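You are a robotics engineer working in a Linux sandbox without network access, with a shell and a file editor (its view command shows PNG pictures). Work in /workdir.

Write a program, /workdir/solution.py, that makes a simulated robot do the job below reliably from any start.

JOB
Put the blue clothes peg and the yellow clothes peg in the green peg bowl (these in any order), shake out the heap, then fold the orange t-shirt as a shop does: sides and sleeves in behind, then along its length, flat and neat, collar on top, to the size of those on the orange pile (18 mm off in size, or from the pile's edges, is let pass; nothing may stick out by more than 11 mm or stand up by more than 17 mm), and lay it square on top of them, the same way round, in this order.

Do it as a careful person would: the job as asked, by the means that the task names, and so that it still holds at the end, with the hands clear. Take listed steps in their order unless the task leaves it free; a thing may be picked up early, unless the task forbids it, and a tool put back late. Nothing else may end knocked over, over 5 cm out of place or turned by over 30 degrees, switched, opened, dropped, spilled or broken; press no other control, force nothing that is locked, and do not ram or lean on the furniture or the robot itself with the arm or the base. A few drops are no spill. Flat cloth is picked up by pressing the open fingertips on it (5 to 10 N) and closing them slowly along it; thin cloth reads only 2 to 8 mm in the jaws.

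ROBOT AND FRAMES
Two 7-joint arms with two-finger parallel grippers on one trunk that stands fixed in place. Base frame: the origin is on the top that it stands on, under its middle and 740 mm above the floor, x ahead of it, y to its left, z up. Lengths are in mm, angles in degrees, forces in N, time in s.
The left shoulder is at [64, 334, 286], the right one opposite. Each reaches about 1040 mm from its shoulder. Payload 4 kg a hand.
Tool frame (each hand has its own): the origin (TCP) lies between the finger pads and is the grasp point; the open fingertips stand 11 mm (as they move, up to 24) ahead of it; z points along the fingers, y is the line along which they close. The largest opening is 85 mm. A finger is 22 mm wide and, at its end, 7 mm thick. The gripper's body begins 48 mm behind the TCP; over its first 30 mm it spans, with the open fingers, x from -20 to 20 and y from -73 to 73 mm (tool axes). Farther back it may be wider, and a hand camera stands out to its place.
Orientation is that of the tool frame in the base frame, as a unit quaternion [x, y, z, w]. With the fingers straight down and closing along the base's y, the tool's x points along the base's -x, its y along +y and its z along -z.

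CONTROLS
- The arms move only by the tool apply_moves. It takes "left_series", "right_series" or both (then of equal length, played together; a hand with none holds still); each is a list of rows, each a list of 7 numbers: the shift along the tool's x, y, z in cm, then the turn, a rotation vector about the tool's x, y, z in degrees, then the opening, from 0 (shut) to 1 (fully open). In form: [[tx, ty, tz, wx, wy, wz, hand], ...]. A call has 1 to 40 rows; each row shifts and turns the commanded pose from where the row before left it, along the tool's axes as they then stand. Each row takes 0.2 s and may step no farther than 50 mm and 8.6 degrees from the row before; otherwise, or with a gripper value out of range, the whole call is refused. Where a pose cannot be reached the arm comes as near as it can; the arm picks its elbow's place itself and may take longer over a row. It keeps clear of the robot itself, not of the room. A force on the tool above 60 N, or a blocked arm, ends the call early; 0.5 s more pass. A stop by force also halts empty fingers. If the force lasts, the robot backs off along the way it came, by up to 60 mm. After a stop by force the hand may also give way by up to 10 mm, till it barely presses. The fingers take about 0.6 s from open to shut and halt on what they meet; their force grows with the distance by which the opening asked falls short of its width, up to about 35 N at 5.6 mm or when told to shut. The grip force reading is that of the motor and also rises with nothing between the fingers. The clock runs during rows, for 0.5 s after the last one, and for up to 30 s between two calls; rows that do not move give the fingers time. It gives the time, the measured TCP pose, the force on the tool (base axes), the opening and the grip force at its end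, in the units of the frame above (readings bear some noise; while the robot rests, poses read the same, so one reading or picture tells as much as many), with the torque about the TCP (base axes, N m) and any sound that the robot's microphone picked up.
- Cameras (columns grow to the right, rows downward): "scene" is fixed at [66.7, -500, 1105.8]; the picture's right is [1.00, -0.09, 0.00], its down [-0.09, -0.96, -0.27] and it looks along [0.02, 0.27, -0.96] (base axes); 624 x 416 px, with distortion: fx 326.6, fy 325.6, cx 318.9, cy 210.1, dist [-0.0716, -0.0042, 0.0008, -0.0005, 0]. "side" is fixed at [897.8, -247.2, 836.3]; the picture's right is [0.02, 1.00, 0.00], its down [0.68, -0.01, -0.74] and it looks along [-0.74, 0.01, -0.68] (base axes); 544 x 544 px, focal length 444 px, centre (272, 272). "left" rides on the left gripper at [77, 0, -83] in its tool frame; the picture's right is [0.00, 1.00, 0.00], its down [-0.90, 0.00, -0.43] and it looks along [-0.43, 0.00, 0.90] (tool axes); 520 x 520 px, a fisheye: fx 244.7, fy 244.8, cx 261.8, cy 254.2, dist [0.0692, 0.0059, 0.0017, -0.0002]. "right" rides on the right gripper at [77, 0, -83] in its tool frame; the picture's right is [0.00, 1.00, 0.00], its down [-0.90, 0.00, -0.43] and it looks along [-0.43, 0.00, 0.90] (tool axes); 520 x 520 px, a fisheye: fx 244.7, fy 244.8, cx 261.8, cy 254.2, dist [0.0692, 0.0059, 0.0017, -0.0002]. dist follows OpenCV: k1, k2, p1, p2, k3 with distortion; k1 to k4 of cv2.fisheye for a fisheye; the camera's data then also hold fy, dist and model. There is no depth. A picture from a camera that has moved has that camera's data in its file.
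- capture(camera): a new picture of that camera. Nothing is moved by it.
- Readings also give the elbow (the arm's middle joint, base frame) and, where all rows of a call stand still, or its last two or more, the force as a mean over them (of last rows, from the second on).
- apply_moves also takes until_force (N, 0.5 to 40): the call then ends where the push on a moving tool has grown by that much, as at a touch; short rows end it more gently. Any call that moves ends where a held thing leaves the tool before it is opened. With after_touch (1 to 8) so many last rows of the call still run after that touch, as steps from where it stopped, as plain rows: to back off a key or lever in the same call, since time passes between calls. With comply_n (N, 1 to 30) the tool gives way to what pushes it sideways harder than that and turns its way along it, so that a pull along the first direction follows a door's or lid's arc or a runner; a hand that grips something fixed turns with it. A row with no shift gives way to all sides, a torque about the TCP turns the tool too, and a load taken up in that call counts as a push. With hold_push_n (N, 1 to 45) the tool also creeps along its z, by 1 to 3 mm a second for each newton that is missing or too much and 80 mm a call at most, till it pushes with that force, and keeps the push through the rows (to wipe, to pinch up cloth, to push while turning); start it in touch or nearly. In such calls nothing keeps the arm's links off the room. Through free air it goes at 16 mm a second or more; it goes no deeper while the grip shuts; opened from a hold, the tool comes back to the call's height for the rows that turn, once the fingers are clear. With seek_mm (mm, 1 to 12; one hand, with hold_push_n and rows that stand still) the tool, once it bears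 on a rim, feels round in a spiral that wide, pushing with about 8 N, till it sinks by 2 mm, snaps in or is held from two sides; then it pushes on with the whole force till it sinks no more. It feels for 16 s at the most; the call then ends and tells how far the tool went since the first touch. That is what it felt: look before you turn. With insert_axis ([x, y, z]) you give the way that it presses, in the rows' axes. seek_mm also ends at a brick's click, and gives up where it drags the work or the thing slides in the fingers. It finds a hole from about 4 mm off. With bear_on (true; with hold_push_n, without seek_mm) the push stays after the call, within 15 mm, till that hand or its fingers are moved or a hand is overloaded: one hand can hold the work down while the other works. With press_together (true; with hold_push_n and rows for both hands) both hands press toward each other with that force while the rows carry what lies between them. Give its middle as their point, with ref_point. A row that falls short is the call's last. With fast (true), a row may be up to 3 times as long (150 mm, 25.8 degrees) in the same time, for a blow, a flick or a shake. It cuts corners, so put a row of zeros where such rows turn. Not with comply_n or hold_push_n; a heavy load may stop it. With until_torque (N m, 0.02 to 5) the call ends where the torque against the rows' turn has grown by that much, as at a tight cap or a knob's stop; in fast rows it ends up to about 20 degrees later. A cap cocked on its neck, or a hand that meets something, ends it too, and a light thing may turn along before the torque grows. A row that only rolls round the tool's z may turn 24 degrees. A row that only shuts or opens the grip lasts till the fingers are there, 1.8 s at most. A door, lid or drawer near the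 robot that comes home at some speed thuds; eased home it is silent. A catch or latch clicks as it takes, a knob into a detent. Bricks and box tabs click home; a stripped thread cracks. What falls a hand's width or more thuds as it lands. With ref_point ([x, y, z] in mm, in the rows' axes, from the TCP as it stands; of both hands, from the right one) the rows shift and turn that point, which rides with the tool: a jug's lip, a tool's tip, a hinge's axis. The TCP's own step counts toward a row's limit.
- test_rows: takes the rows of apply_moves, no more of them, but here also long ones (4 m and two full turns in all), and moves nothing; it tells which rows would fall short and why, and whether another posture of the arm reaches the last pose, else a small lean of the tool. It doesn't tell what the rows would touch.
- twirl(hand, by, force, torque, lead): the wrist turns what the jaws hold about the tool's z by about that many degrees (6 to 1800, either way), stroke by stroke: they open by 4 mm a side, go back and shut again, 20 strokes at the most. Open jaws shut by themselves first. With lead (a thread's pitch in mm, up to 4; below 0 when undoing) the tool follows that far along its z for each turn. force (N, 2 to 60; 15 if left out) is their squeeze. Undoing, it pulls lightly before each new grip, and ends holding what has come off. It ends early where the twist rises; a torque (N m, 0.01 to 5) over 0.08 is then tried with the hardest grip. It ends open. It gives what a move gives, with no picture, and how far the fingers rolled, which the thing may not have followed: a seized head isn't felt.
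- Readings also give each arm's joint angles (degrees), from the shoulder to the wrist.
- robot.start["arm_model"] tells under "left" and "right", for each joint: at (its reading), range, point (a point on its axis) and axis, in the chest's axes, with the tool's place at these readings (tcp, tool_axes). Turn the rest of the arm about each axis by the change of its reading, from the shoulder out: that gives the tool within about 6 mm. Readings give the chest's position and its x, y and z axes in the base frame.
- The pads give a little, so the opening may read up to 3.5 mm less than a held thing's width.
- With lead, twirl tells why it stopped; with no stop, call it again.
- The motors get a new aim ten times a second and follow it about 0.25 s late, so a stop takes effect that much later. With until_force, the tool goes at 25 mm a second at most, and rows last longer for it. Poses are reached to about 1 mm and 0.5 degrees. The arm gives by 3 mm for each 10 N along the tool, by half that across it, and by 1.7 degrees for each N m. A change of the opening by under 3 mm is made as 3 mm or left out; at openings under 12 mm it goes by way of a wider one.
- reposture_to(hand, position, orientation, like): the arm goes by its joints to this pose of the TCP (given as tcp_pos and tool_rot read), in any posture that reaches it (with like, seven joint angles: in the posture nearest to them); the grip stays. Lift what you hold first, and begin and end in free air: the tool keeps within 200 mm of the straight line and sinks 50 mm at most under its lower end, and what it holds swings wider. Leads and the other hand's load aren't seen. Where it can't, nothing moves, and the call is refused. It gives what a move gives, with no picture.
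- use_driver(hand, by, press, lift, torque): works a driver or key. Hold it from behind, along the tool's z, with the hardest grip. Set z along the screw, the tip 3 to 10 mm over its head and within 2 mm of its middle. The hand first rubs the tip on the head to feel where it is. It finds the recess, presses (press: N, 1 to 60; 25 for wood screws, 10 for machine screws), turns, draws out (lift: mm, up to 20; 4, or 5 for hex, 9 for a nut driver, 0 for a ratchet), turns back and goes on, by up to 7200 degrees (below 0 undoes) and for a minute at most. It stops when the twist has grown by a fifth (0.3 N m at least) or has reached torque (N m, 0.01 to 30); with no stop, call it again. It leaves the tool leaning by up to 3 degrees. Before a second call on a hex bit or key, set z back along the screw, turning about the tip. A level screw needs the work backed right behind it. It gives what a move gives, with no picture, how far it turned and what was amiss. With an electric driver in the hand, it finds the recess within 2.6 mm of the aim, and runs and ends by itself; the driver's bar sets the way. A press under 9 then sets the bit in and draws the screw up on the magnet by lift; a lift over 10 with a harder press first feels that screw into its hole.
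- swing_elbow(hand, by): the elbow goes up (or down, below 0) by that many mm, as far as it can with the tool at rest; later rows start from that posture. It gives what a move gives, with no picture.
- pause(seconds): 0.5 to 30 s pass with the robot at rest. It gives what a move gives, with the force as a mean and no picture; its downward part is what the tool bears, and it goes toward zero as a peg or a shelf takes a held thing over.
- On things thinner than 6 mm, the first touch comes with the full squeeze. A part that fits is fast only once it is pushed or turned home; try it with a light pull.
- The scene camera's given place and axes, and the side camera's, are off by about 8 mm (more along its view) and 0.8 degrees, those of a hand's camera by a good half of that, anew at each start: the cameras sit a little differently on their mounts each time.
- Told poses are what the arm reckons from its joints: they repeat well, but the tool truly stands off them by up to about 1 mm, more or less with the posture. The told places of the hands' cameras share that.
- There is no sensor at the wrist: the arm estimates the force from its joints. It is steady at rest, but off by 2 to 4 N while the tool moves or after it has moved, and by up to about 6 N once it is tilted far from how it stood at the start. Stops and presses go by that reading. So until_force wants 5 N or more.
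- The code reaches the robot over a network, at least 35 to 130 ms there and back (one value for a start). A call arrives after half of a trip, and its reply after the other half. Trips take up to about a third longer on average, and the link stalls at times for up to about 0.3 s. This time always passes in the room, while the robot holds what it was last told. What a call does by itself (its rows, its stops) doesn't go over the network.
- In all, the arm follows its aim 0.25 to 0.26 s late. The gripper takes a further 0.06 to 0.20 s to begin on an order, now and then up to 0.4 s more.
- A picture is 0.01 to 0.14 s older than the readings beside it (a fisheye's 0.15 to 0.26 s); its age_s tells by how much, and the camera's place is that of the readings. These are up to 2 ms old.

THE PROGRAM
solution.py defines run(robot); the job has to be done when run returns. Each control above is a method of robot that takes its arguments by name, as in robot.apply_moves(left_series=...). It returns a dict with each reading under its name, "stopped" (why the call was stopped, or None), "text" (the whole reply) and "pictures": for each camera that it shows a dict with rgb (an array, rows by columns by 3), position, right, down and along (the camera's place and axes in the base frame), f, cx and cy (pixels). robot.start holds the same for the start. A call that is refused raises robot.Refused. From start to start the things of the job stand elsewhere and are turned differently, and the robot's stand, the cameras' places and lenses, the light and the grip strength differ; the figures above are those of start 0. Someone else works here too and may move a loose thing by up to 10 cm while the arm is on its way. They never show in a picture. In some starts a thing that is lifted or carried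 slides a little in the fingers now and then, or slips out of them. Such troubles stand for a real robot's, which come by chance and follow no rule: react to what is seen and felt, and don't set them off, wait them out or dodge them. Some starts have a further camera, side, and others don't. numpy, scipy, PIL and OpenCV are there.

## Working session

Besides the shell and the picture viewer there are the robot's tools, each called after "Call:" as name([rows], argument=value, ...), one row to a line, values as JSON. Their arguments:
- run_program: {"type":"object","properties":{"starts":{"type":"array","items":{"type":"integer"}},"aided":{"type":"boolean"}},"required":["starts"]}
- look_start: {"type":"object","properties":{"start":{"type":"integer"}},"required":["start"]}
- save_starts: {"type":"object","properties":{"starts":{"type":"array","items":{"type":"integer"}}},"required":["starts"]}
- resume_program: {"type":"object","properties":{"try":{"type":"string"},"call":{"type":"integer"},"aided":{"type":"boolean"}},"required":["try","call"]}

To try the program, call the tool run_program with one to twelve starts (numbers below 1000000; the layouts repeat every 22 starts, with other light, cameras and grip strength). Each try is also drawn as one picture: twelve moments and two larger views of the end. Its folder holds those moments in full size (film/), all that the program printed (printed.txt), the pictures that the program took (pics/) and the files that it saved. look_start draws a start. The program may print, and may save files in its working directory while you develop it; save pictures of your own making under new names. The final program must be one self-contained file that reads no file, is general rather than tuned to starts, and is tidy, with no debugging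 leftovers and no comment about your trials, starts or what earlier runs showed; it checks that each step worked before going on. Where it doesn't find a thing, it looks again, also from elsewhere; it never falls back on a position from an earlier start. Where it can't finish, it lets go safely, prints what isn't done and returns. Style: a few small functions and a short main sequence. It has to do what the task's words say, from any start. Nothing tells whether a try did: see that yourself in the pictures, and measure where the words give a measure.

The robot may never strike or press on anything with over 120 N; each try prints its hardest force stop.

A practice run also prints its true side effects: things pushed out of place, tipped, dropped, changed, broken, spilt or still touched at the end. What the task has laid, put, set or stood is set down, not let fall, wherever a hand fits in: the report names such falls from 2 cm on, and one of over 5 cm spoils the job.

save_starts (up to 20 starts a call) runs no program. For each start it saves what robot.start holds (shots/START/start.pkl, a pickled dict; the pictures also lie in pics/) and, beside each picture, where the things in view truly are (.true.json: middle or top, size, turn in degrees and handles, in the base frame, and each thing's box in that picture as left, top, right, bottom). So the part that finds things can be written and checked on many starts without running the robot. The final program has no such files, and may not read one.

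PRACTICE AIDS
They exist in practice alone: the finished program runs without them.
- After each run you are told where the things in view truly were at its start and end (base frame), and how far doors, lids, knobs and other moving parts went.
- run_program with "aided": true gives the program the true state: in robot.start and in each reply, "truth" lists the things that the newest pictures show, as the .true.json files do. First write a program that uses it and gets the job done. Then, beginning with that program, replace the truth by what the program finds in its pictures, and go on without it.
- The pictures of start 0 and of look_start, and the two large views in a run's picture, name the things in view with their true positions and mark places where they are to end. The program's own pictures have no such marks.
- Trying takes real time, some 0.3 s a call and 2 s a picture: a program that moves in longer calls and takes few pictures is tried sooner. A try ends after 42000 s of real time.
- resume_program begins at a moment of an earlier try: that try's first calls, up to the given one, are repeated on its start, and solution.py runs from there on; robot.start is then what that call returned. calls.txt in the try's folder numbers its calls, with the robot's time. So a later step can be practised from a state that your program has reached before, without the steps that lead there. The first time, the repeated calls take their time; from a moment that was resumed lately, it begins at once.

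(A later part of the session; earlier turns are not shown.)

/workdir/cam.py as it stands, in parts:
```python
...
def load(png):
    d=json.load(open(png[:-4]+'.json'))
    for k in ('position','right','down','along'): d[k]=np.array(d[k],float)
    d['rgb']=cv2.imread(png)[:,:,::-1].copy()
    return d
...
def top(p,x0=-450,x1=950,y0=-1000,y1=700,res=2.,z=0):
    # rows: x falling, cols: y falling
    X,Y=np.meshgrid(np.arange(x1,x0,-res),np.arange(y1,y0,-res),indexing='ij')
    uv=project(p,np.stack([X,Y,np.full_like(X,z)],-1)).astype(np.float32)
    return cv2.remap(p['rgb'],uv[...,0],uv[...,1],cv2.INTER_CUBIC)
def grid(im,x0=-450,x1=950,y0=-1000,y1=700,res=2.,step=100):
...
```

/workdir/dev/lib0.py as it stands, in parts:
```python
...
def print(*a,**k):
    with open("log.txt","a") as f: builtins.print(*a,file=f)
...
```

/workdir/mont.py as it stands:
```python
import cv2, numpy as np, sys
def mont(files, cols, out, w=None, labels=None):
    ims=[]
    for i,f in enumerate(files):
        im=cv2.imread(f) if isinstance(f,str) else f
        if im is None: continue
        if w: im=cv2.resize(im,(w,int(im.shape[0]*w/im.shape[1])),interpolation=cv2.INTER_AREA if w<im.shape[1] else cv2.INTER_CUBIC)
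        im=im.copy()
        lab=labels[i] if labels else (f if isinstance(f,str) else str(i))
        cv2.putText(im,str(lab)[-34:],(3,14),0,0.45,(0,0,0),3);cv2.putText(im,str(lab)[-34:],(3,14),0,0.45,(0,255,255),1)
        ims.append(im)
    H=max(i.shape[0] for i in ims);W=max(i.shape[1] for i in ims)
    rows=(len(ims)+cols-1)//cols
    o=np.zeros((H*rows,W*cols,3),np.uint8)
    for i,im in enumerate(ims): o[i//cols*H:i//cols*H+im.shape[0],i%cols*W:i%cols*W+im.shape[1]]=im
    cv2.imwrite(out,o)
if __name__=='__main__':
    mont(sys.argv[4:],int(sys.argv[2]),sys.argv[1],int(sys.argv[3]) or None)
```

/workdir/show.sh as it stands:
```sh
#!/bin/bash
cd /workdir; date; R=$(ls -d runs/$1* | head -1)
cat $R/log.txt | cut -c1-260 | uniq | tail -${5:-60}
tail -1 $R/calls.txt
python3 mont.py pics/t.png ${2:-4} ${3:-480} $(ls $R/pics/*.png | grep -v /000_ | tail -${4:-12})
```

Call:
resume_program(try="033_start2", call=116, aided=true)

```text
start 2: the program ran to its end; ended at 250 s after 11 calls; force stops 0; side effects: pile board was pushed out of place; picture: runs/035_start2/film.png
truly, at the start (base frame, mm): blue clothes peg middle [363.0, 19.0, 20.0], turned 83.0 degrees; green peg bowl middle [260.0, 8.0, 32.0], turned -84.0 degrees; yellow clothes peg middle [423.0, 24.0, 20.0], turned 107.0 degrees; orange t-shirt middle [141.0, -650.0, 35.0], its own corners (two of the hem, then the upper outer ends) [[221.0, -653.0, 2.0], [145.0, -674.0, 2.0], [122.0, -551.0, 1.0], [203.0, -721.0, 3.0]], the middle of its top edge [47.0, -601.0, 2.0], 18% lying open; folded orange t-shirt middle [344.0, -175.0, 43.0], turned 96.0 degrees; folded orange t-shirt middle [340.0, -182.0, 22.0], turned 93.0 degrees; shirt board middle [333.0, -109.0,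 6.0], turned 95.0 degrees
truly, at the end (base frame, mm): blue clothes peg middle [381.0, 414.0, 20.0], turned 78.0 degrees; green peg bowl middle [278.0, 410.0, 32.0], turned -89.0 degrees; yellow clothes peg middle [441.0, 413.0, 20.0], turned 102.0 degrees; orange t-shirt middle [353.0, 218.0, 70.0], its own corners (two of the hem, then the upper outer ends) [[268.0, 147.0, 62.0], [267.0, 293.0, 71.0], [312.0, 241.0, 68.0], [304.0, 220.0, 72.0]], the middle of its top edge [249.0, 224.0, 55.0], 28% lying open; folded orange t-shirt middle [346.0, 221.0, 43.0], turned 91.0 degrees; folded orange t-shirt middle [340.0, 215.0, 22.0], turned 88.0 degrees; shirt board middle [341.0, 289.0, 6.0], turned 90.0 degrees
```

```bash
cd /workdir && ./show.sh 035 3 520 6 | grep -A1 -e apply
```

```text
1 [236|12] apply   L[430,-131,107] o4.3 F[-2,1,0] q[42,61,-6,46,-8,88,-41] R[285,-127,107] o6.8 F[2,-1,-1] q[32,21,-35,140,-114,-33,-127]
      T [[291,-305,2],[404,-311,2],[326,-48,1],[394,-19,6]] neck [374,49,2] open 0.43 top 111.0 C[[464,36],[258,45],[240,-300],[448,-321]]
2 [242|62] apply   L[240,292,312] o4.3 F[0,1,0] q[5,-1,19,114,-15,91,-78] R[244,146,312] o6.5 F[0,-2,2] q[14,56,-97,81,-138,-77,-12]
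      T [[243,161,75],[231,288,69],[237,236,136],[239,220,132]] neck [200,227,89] open 0.11 top 315.0 C[[283,288],[174,320],[166,131],[262,123]]
--
6 [245|97] apply   L[390,295,147] o4.3 F[-1,1,-1] q[3,32,19,106,-26,71,-65] R[392,150,145] o6.5 F[0,-3,2] q[11,75,-87,72,-128,-75,7]
      T [[253,156,55],[251,288,57],[269,241,64],[262,221,65]] neck [216,224,28] open 0.23 top 149.0 C[[390,120],[392,324],[206,321],[202,125]]
7 [246|113] apply   L[453,289,90] o4.3 F[-2,2,2] q[15,42,21,94,-19,68,-78] R[455,155,91] o6.5 F[-1,-1,2] q[27,79,-79,40,-125,-96,23]
      T [[269,147,63],[268,293,72],[313,241,68],[305,220,73]] neck [249,224,55] open 0.27 top 99.0 C[[452,118],[454,324],[250,328],[248,112]]
8 [250|124] apply   L[371,288,319] o60.1 F[1,0,1] q[25,4,24,101,-6,80,-91] R[374,155,318] o60.5 F[0,-1,1] q[31,55,-80,48,-128,-103,8]
      T [[268,147,62],[267,293,71],[312,241,68],[304,220,72]] neck [249,224,55] open 0.28 top 98.0 C[[460,114],[451,328],[249,328],[246,112]]
```

View /workdir/pics/t.png

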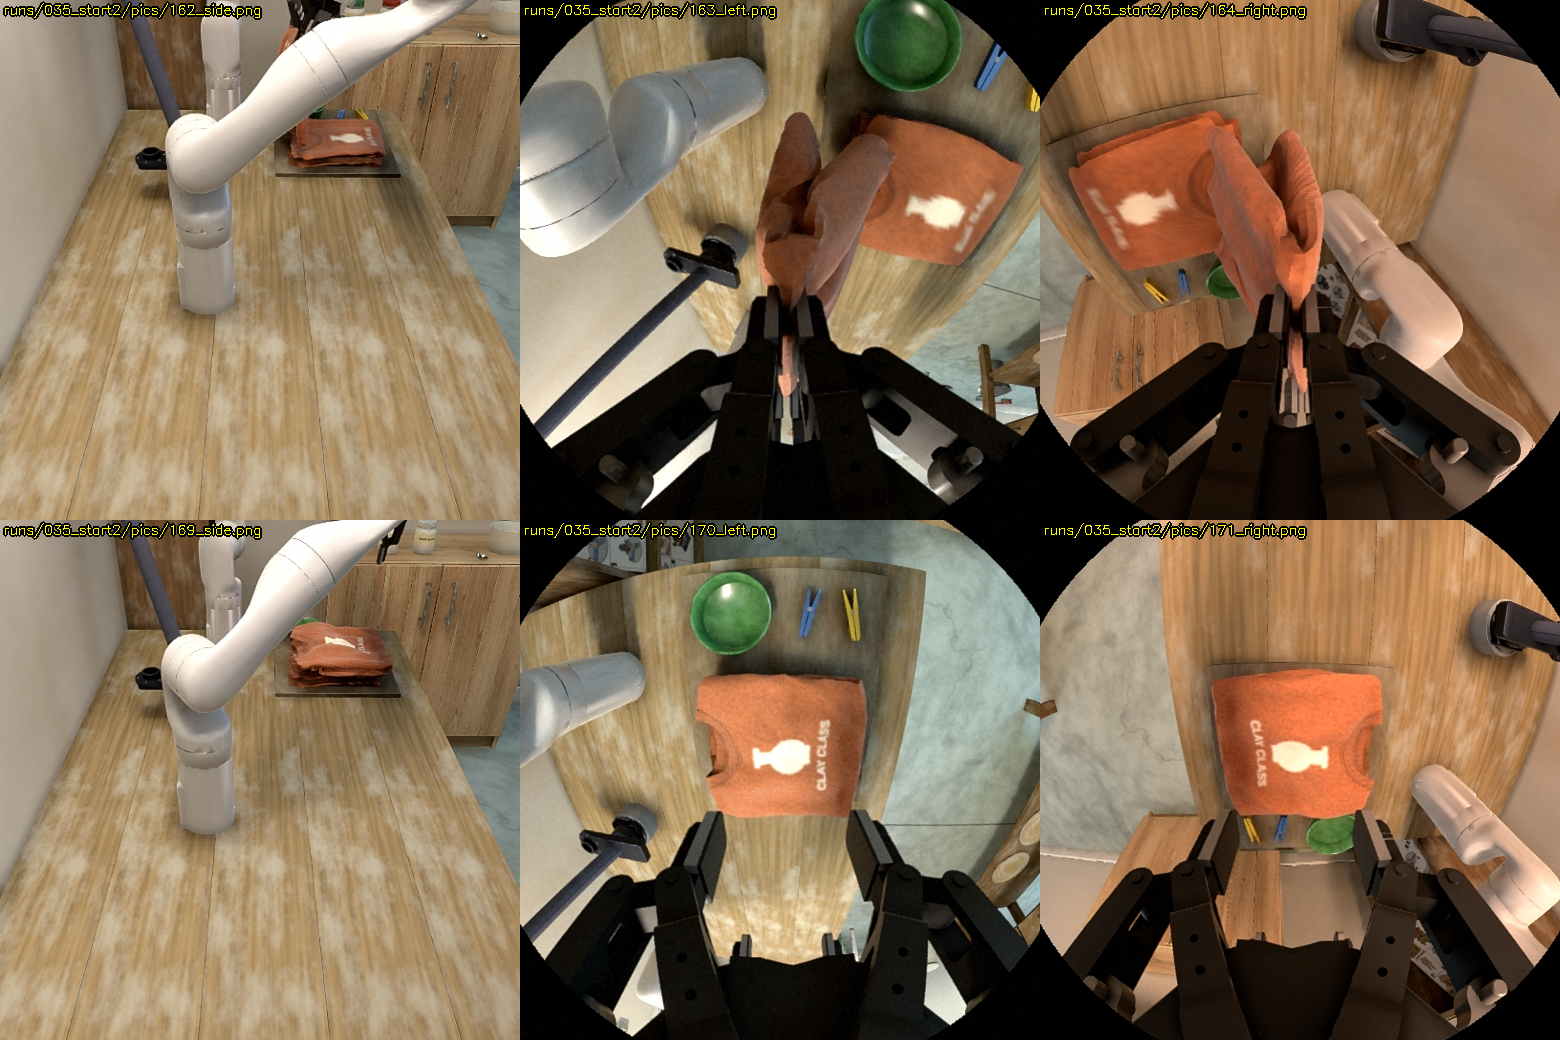

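```bash
cd /workdir && cat > /tmp/a.py <<'EOF'
from cam import *
from mont import mont
import glob
ims=[];L=[]
for n in range(22):
    T={}
    for f in glob.glob(f'shots/{n}/pics/*true.json'):
        for t in json.load(open(f))['things']:
            if t['name'].startswith('folded') and t['centre'][2]<30: continue
            T[t['name']]=t
    b=T['shirt board'];p=T['folded orange t-shirt']
    print(n,b['centre'][:2],b['yaw'],b['size'],'pile',p['centre'][:2],p['yaw'],p['size'],'heap',T['orange t-shirt']['centre'][:2],len(T))
    pic=load(f'shots/{n}/pics/000_scene.png')
    ims.append(grid(top(pic,-400,750,-1000,900,4),-400,750,-1000,900,4,200));L.append(n)
mont(ims,4,'pics/t.png',None,L)
EOF
./py /tmp/a.py
```

```text
0 [298.0, -80.0] 93.0 [380.0, 300.0, 12.0] pile [308.0, -146.0] 94.0 [215.0, 244.0, 21.0] heap [16.0, -687.0] 6
1 [280.0, -19.0] 99.0 [380.0, 300.0, 12.0] pile [296.0, -84.0] 100.0 [215.0, 244.0, 21.0] heap [154.0, -597.0] 6
2 [333.0, -109.0] 95.0 [380.0, 300.0, 12.0] pile [344.0, -175.0] 96.0 [215.0, 244.0, 21.0] heap [141.0, -650.0] 6
3 [344.0, -119.0] 87.0 [380.0, 300.0, 12.0] pile [346.0, -186.0] 88.0 [215.0, 244.0, 21.0] heap [88.0, -721.0] 6
4 [335.0, -25.0] 90.0 [380.0, 300.0, 12.0] pile [340.0, -92.0] 91.0 [215.0, 244.0, 21.0] heap [84.0, -629.0] 6
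5 [294.0, -175.0] 88.0 [380.0, 300.0, 12.0] pile [297.0, -242.0] 89.0 [215.0, 244.0, 21.0] heap [47.0, -755.0] 6
6 [360.0, -84.0] 87.0 [380.0, 300.0, 12.0] pile [363.0, -151.0] 89.0 [215.0, 244.0, 21.0] heap [78.0, -630.0] 6
7 [280.0, -15.0] 91.0 [380.0, 300.0, 12.0] pile [286.0, -82.0] 92.0 [215.0, 244.0, 21.0] heap [20.0, -582.0] 6
8 [301.0, -70.0] 96.0 [380.0, 300.0, 12.0] pile [313.0, -136.0] 97.0 [215.0, 244.0, 21.0] heap [159.0, -632.0] 6
9 [337.0, -24.0] 98.0 [380.0, 300.0, 12.0] pile [351.0, -90.0] 99.0 [215.0, 244.0, 21.0] heap [128.0, -570.0] 6
10 [352.0, -128.0] 92.0 [380.0, 300.0, 12.0] pile [360.0, -195.0] 93.0 [215.0, 244.0, 21.0] heap [100.0, -706.0] 6
11 [287.0, -178.0] 89.0 [380.0, 300.0, 12.0] pile [292.0, -245.0] 91.0 [215.0, 244.0, 21.0] heap [15.0, -792.0] 6
12 [353.0, -27.0] 100.0 [380.0, 300.0, 12.0] pile [370.0, -92.0] 102.0 [215.0, 244.0, 21.0] heap [205.0, -622.0] 6
13 [351.0, -50.0] 97.0 [380.0, 300.0, 12.0] pile [364.0, -116.0] 98.0 [215.0, 244.0, 21.0] heap [87.0, -670.0] 6
14 [228.0, -58.0] 93.0 [380.0, 300.0, 12.0] pile [237.0, -125.0] 94.0 [215.0, 244.0, 21.0] heap [35.0, -627.0] 6
15 [261.0, 141.0] 136.0 [380.0, 300.0, 12.0] pile [313.0, 98.0] 137.0 [215.0, 244.0, 21.0] heap [589.0, -372.0] 6
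16 [288.0, -22.0] 90.0 [380.0, 300.0, 12.0] pile [293.0, -89.0] 91.0 [215.0, 244.0, 21.0] heap [26.0, -627.0] 6
17 [367.0, -16.0] 95.0 [380.0, 300.0, 12.0] pile [378.0, -83.0] 96.0 [215.0, 244.0, 21.0] heap [71.0, -594.0] 6
18 [372.0, -78.0] 92.0 [380.0, 300.0, 12.0] pile [380.0, -145.0] 93.0 [215.0, 244.0, 21.0] heap [74.0, -672.0] 6
19 [325.0, -122.0] 95.0 [380.0, 300.0, 12.0] pile [336.0, -189.0] 96.0 [215.0, 244.0, 21.0] heap [64.0, -714.0] 6
20 [319.0, -159.0] 89.0 [380.0, 300.0, 12.0] pile [323.0, -226.0] 90.0 [215.0, 244.0, 21.0] heap [77.0, -725.0] 6
21 [334.0, -33.0] 89.0 [380.0, 300.0, 12.0] pile [338.0, -100.0] 90.0 [215.0, 244.0, 21.0] heap [106.0, -557.0] 6
```

View /workdir/pics/t.png

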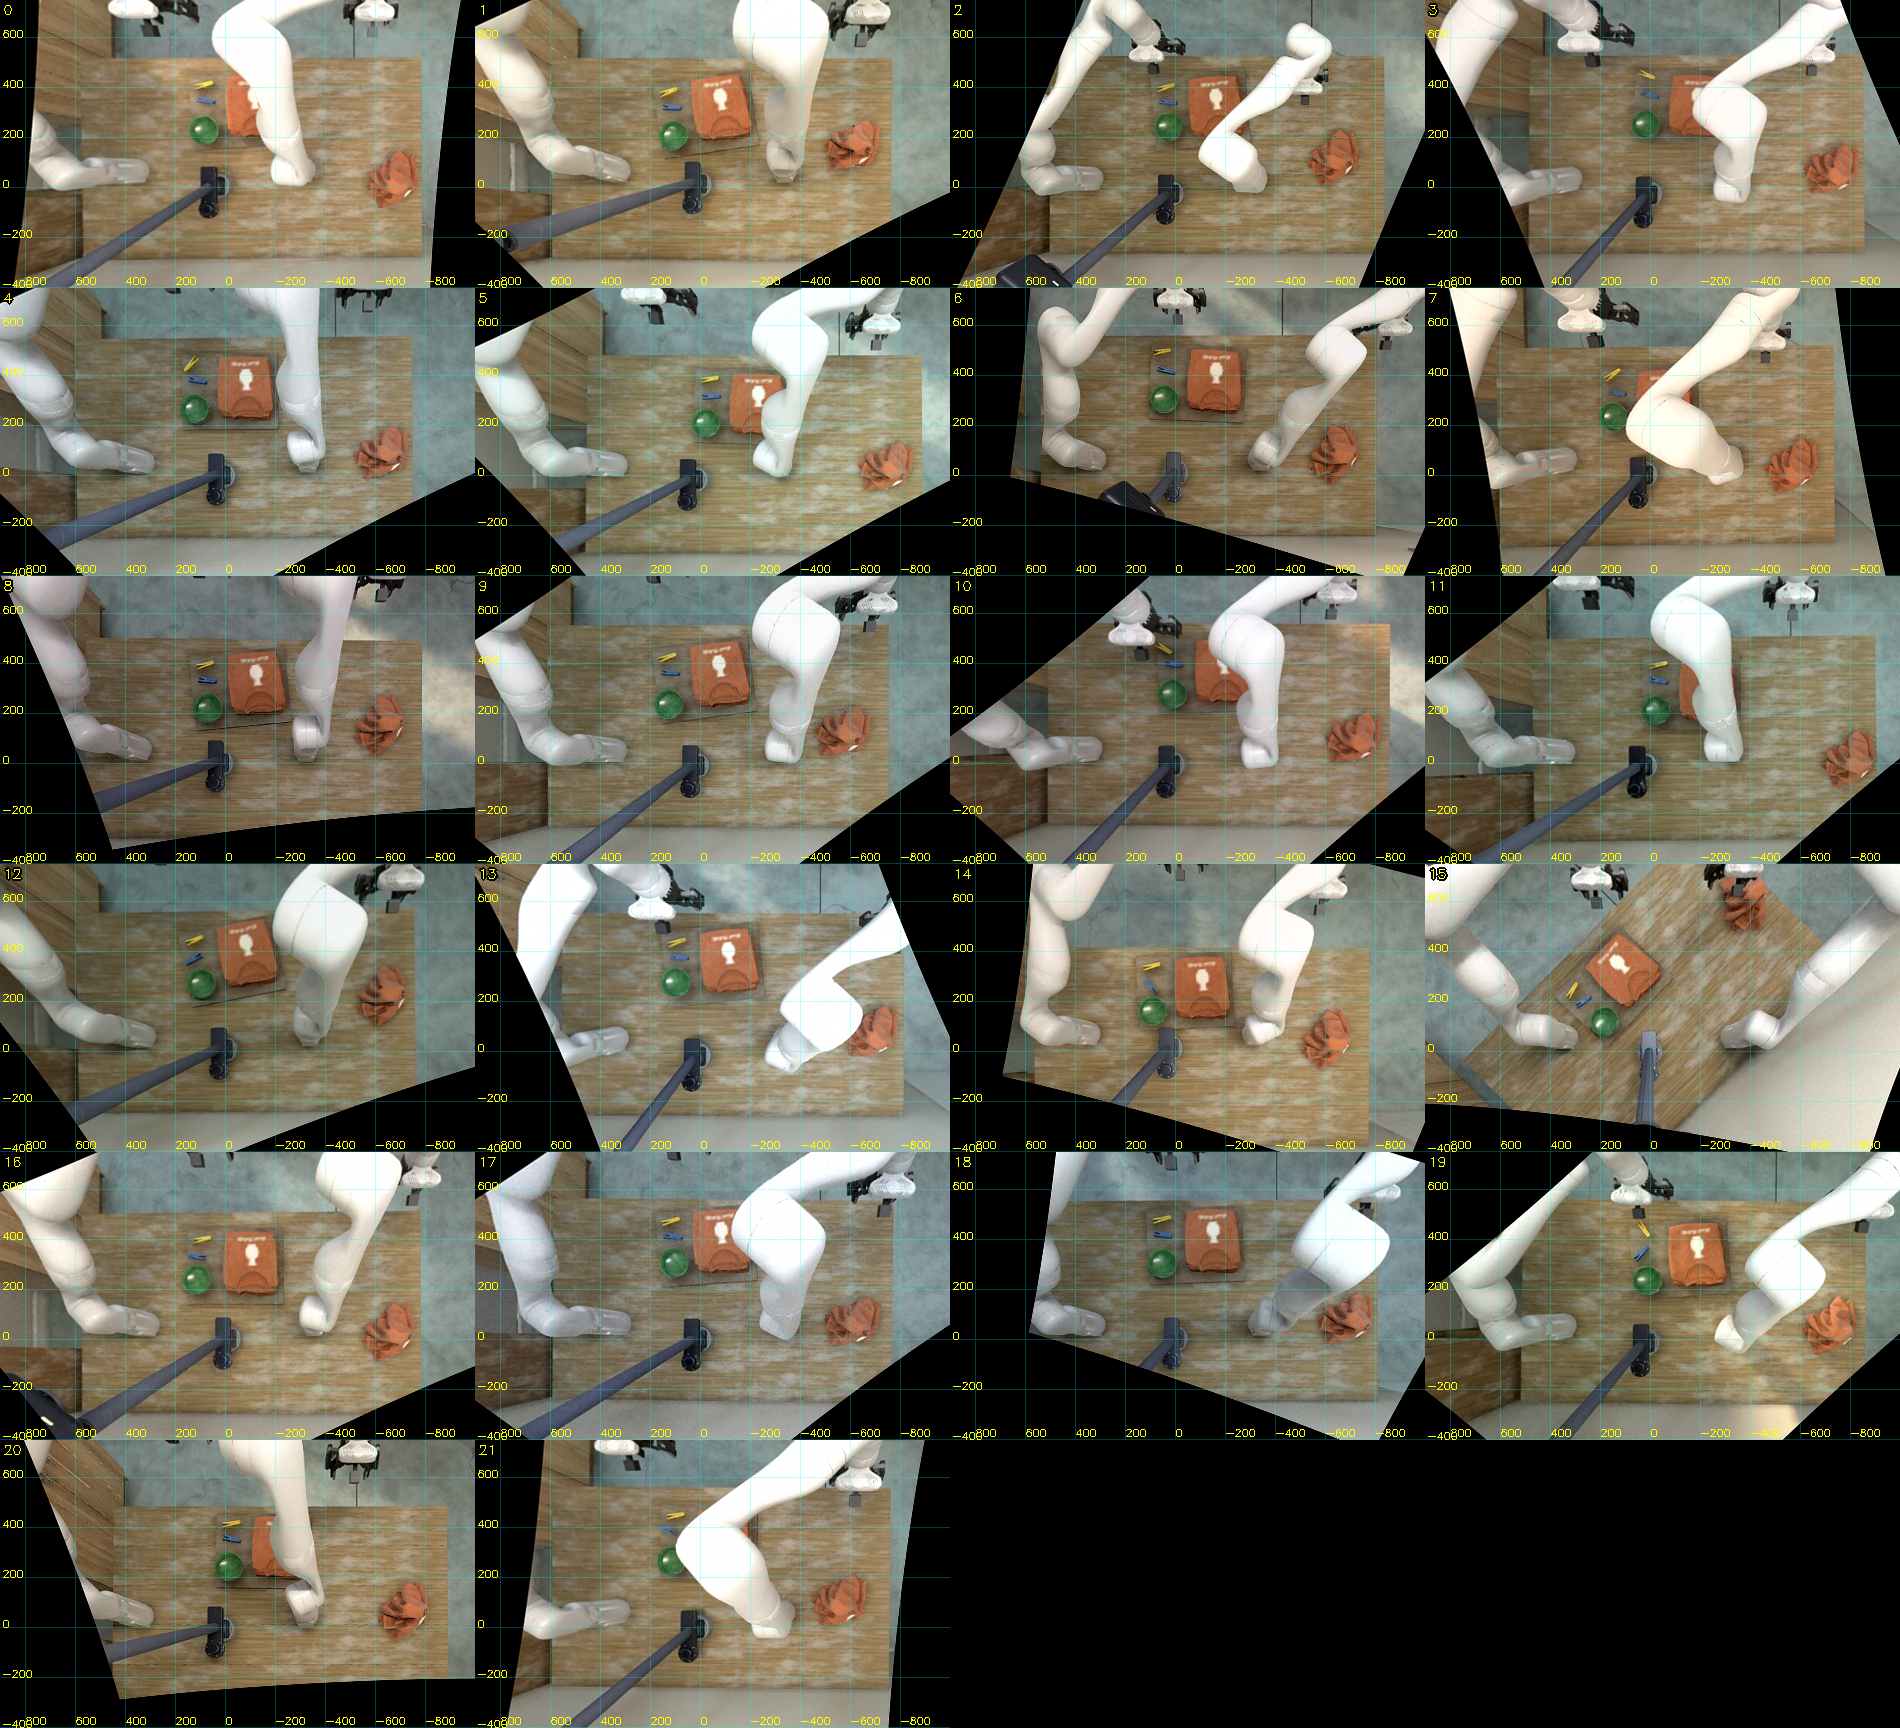

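```bash
cd /workdir && ls runs/011_start2 runs/011_start2/pics | tail -20; tail -12 runs/011_start2/printed.txt | cut -c1-250; python3 mont.py pics/t.png 4 480 $(ls runs/011_start2/pics/*.png | tail -4) $(ls runs/008_start2/pics/*.png | tail -4) $(ls runs/009_start2/pics/*.png | tail -4)
```

```text
log.txt
pics
printed.txt
solution.py

runs/011_start2/pics:
032_right.json
032_right.png
036_right.json
036_right.png
038_right.json
038_right.png
046_scene.json
046_scene.png
047_side.json
047_side.png
048_right.json
048_right.png
049_left.json
049_left.png
```

View /workdir/pics/t.png

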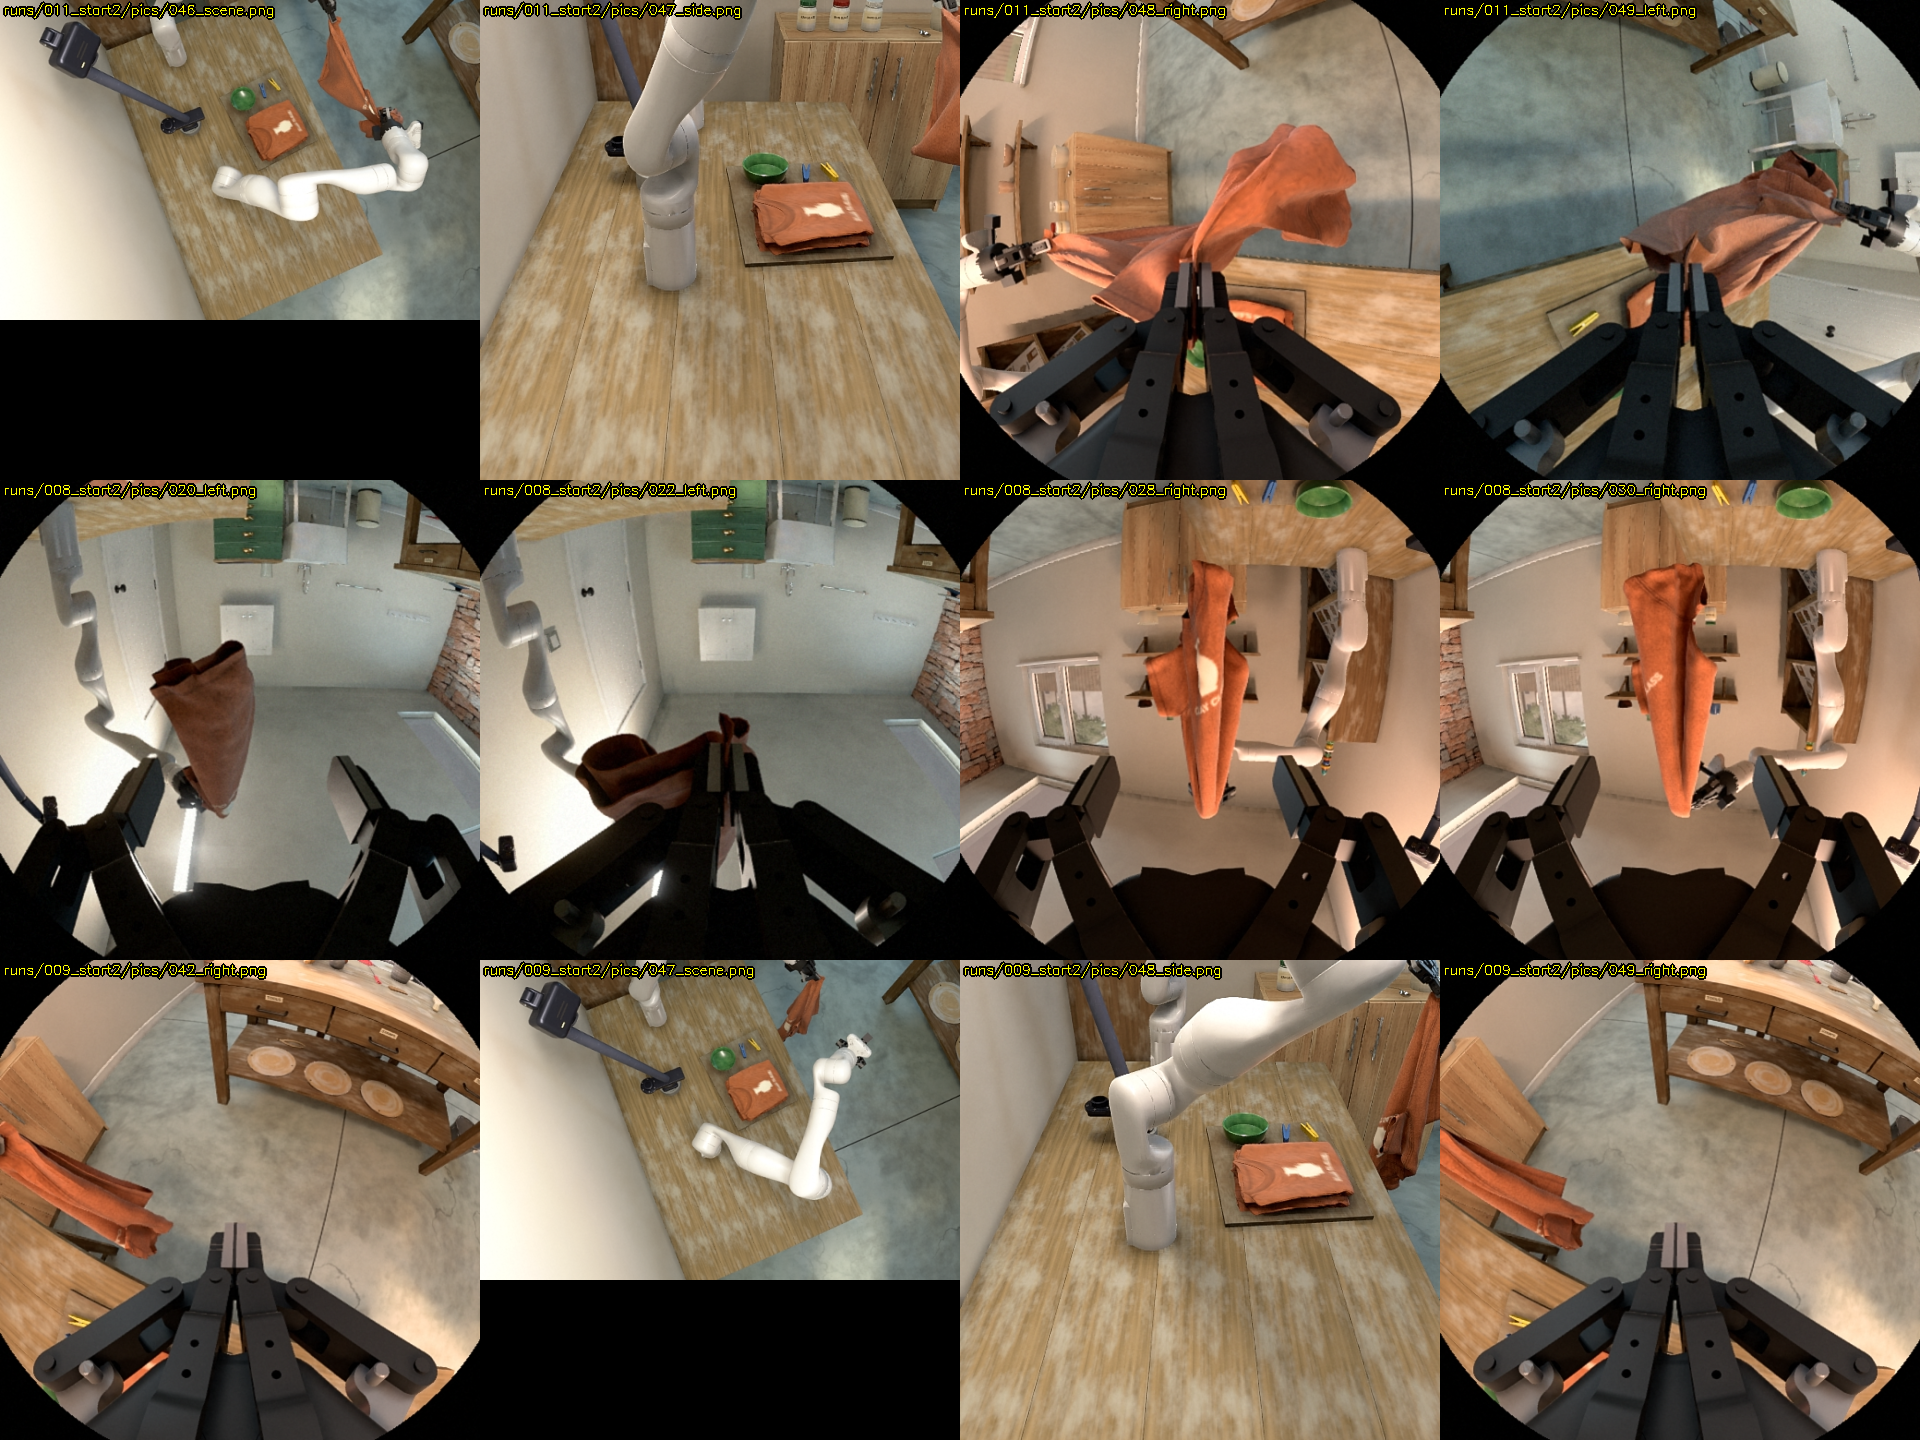

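```bash
cd /workdir && cat > tr.py <<'EOF'
import glob,json,numpy as np
def things(n):
    T={}
    for f in glob.glob(f'/workdir/shots/{n}/pics/*true.json'):
        for t in json.load(open(f))['things']:
            if t['name'].startswith('folded') and t['centre'][2]<30: continue
            T[t['name']]=t
    return T
EOF
python3 mont.py pics/t.png 8 245 $(for n in $(seq 0 23); do echo shots/$n/pics/000_left.png shots/$n/pics/000_right.png; done)
```

```text
(no output)
```

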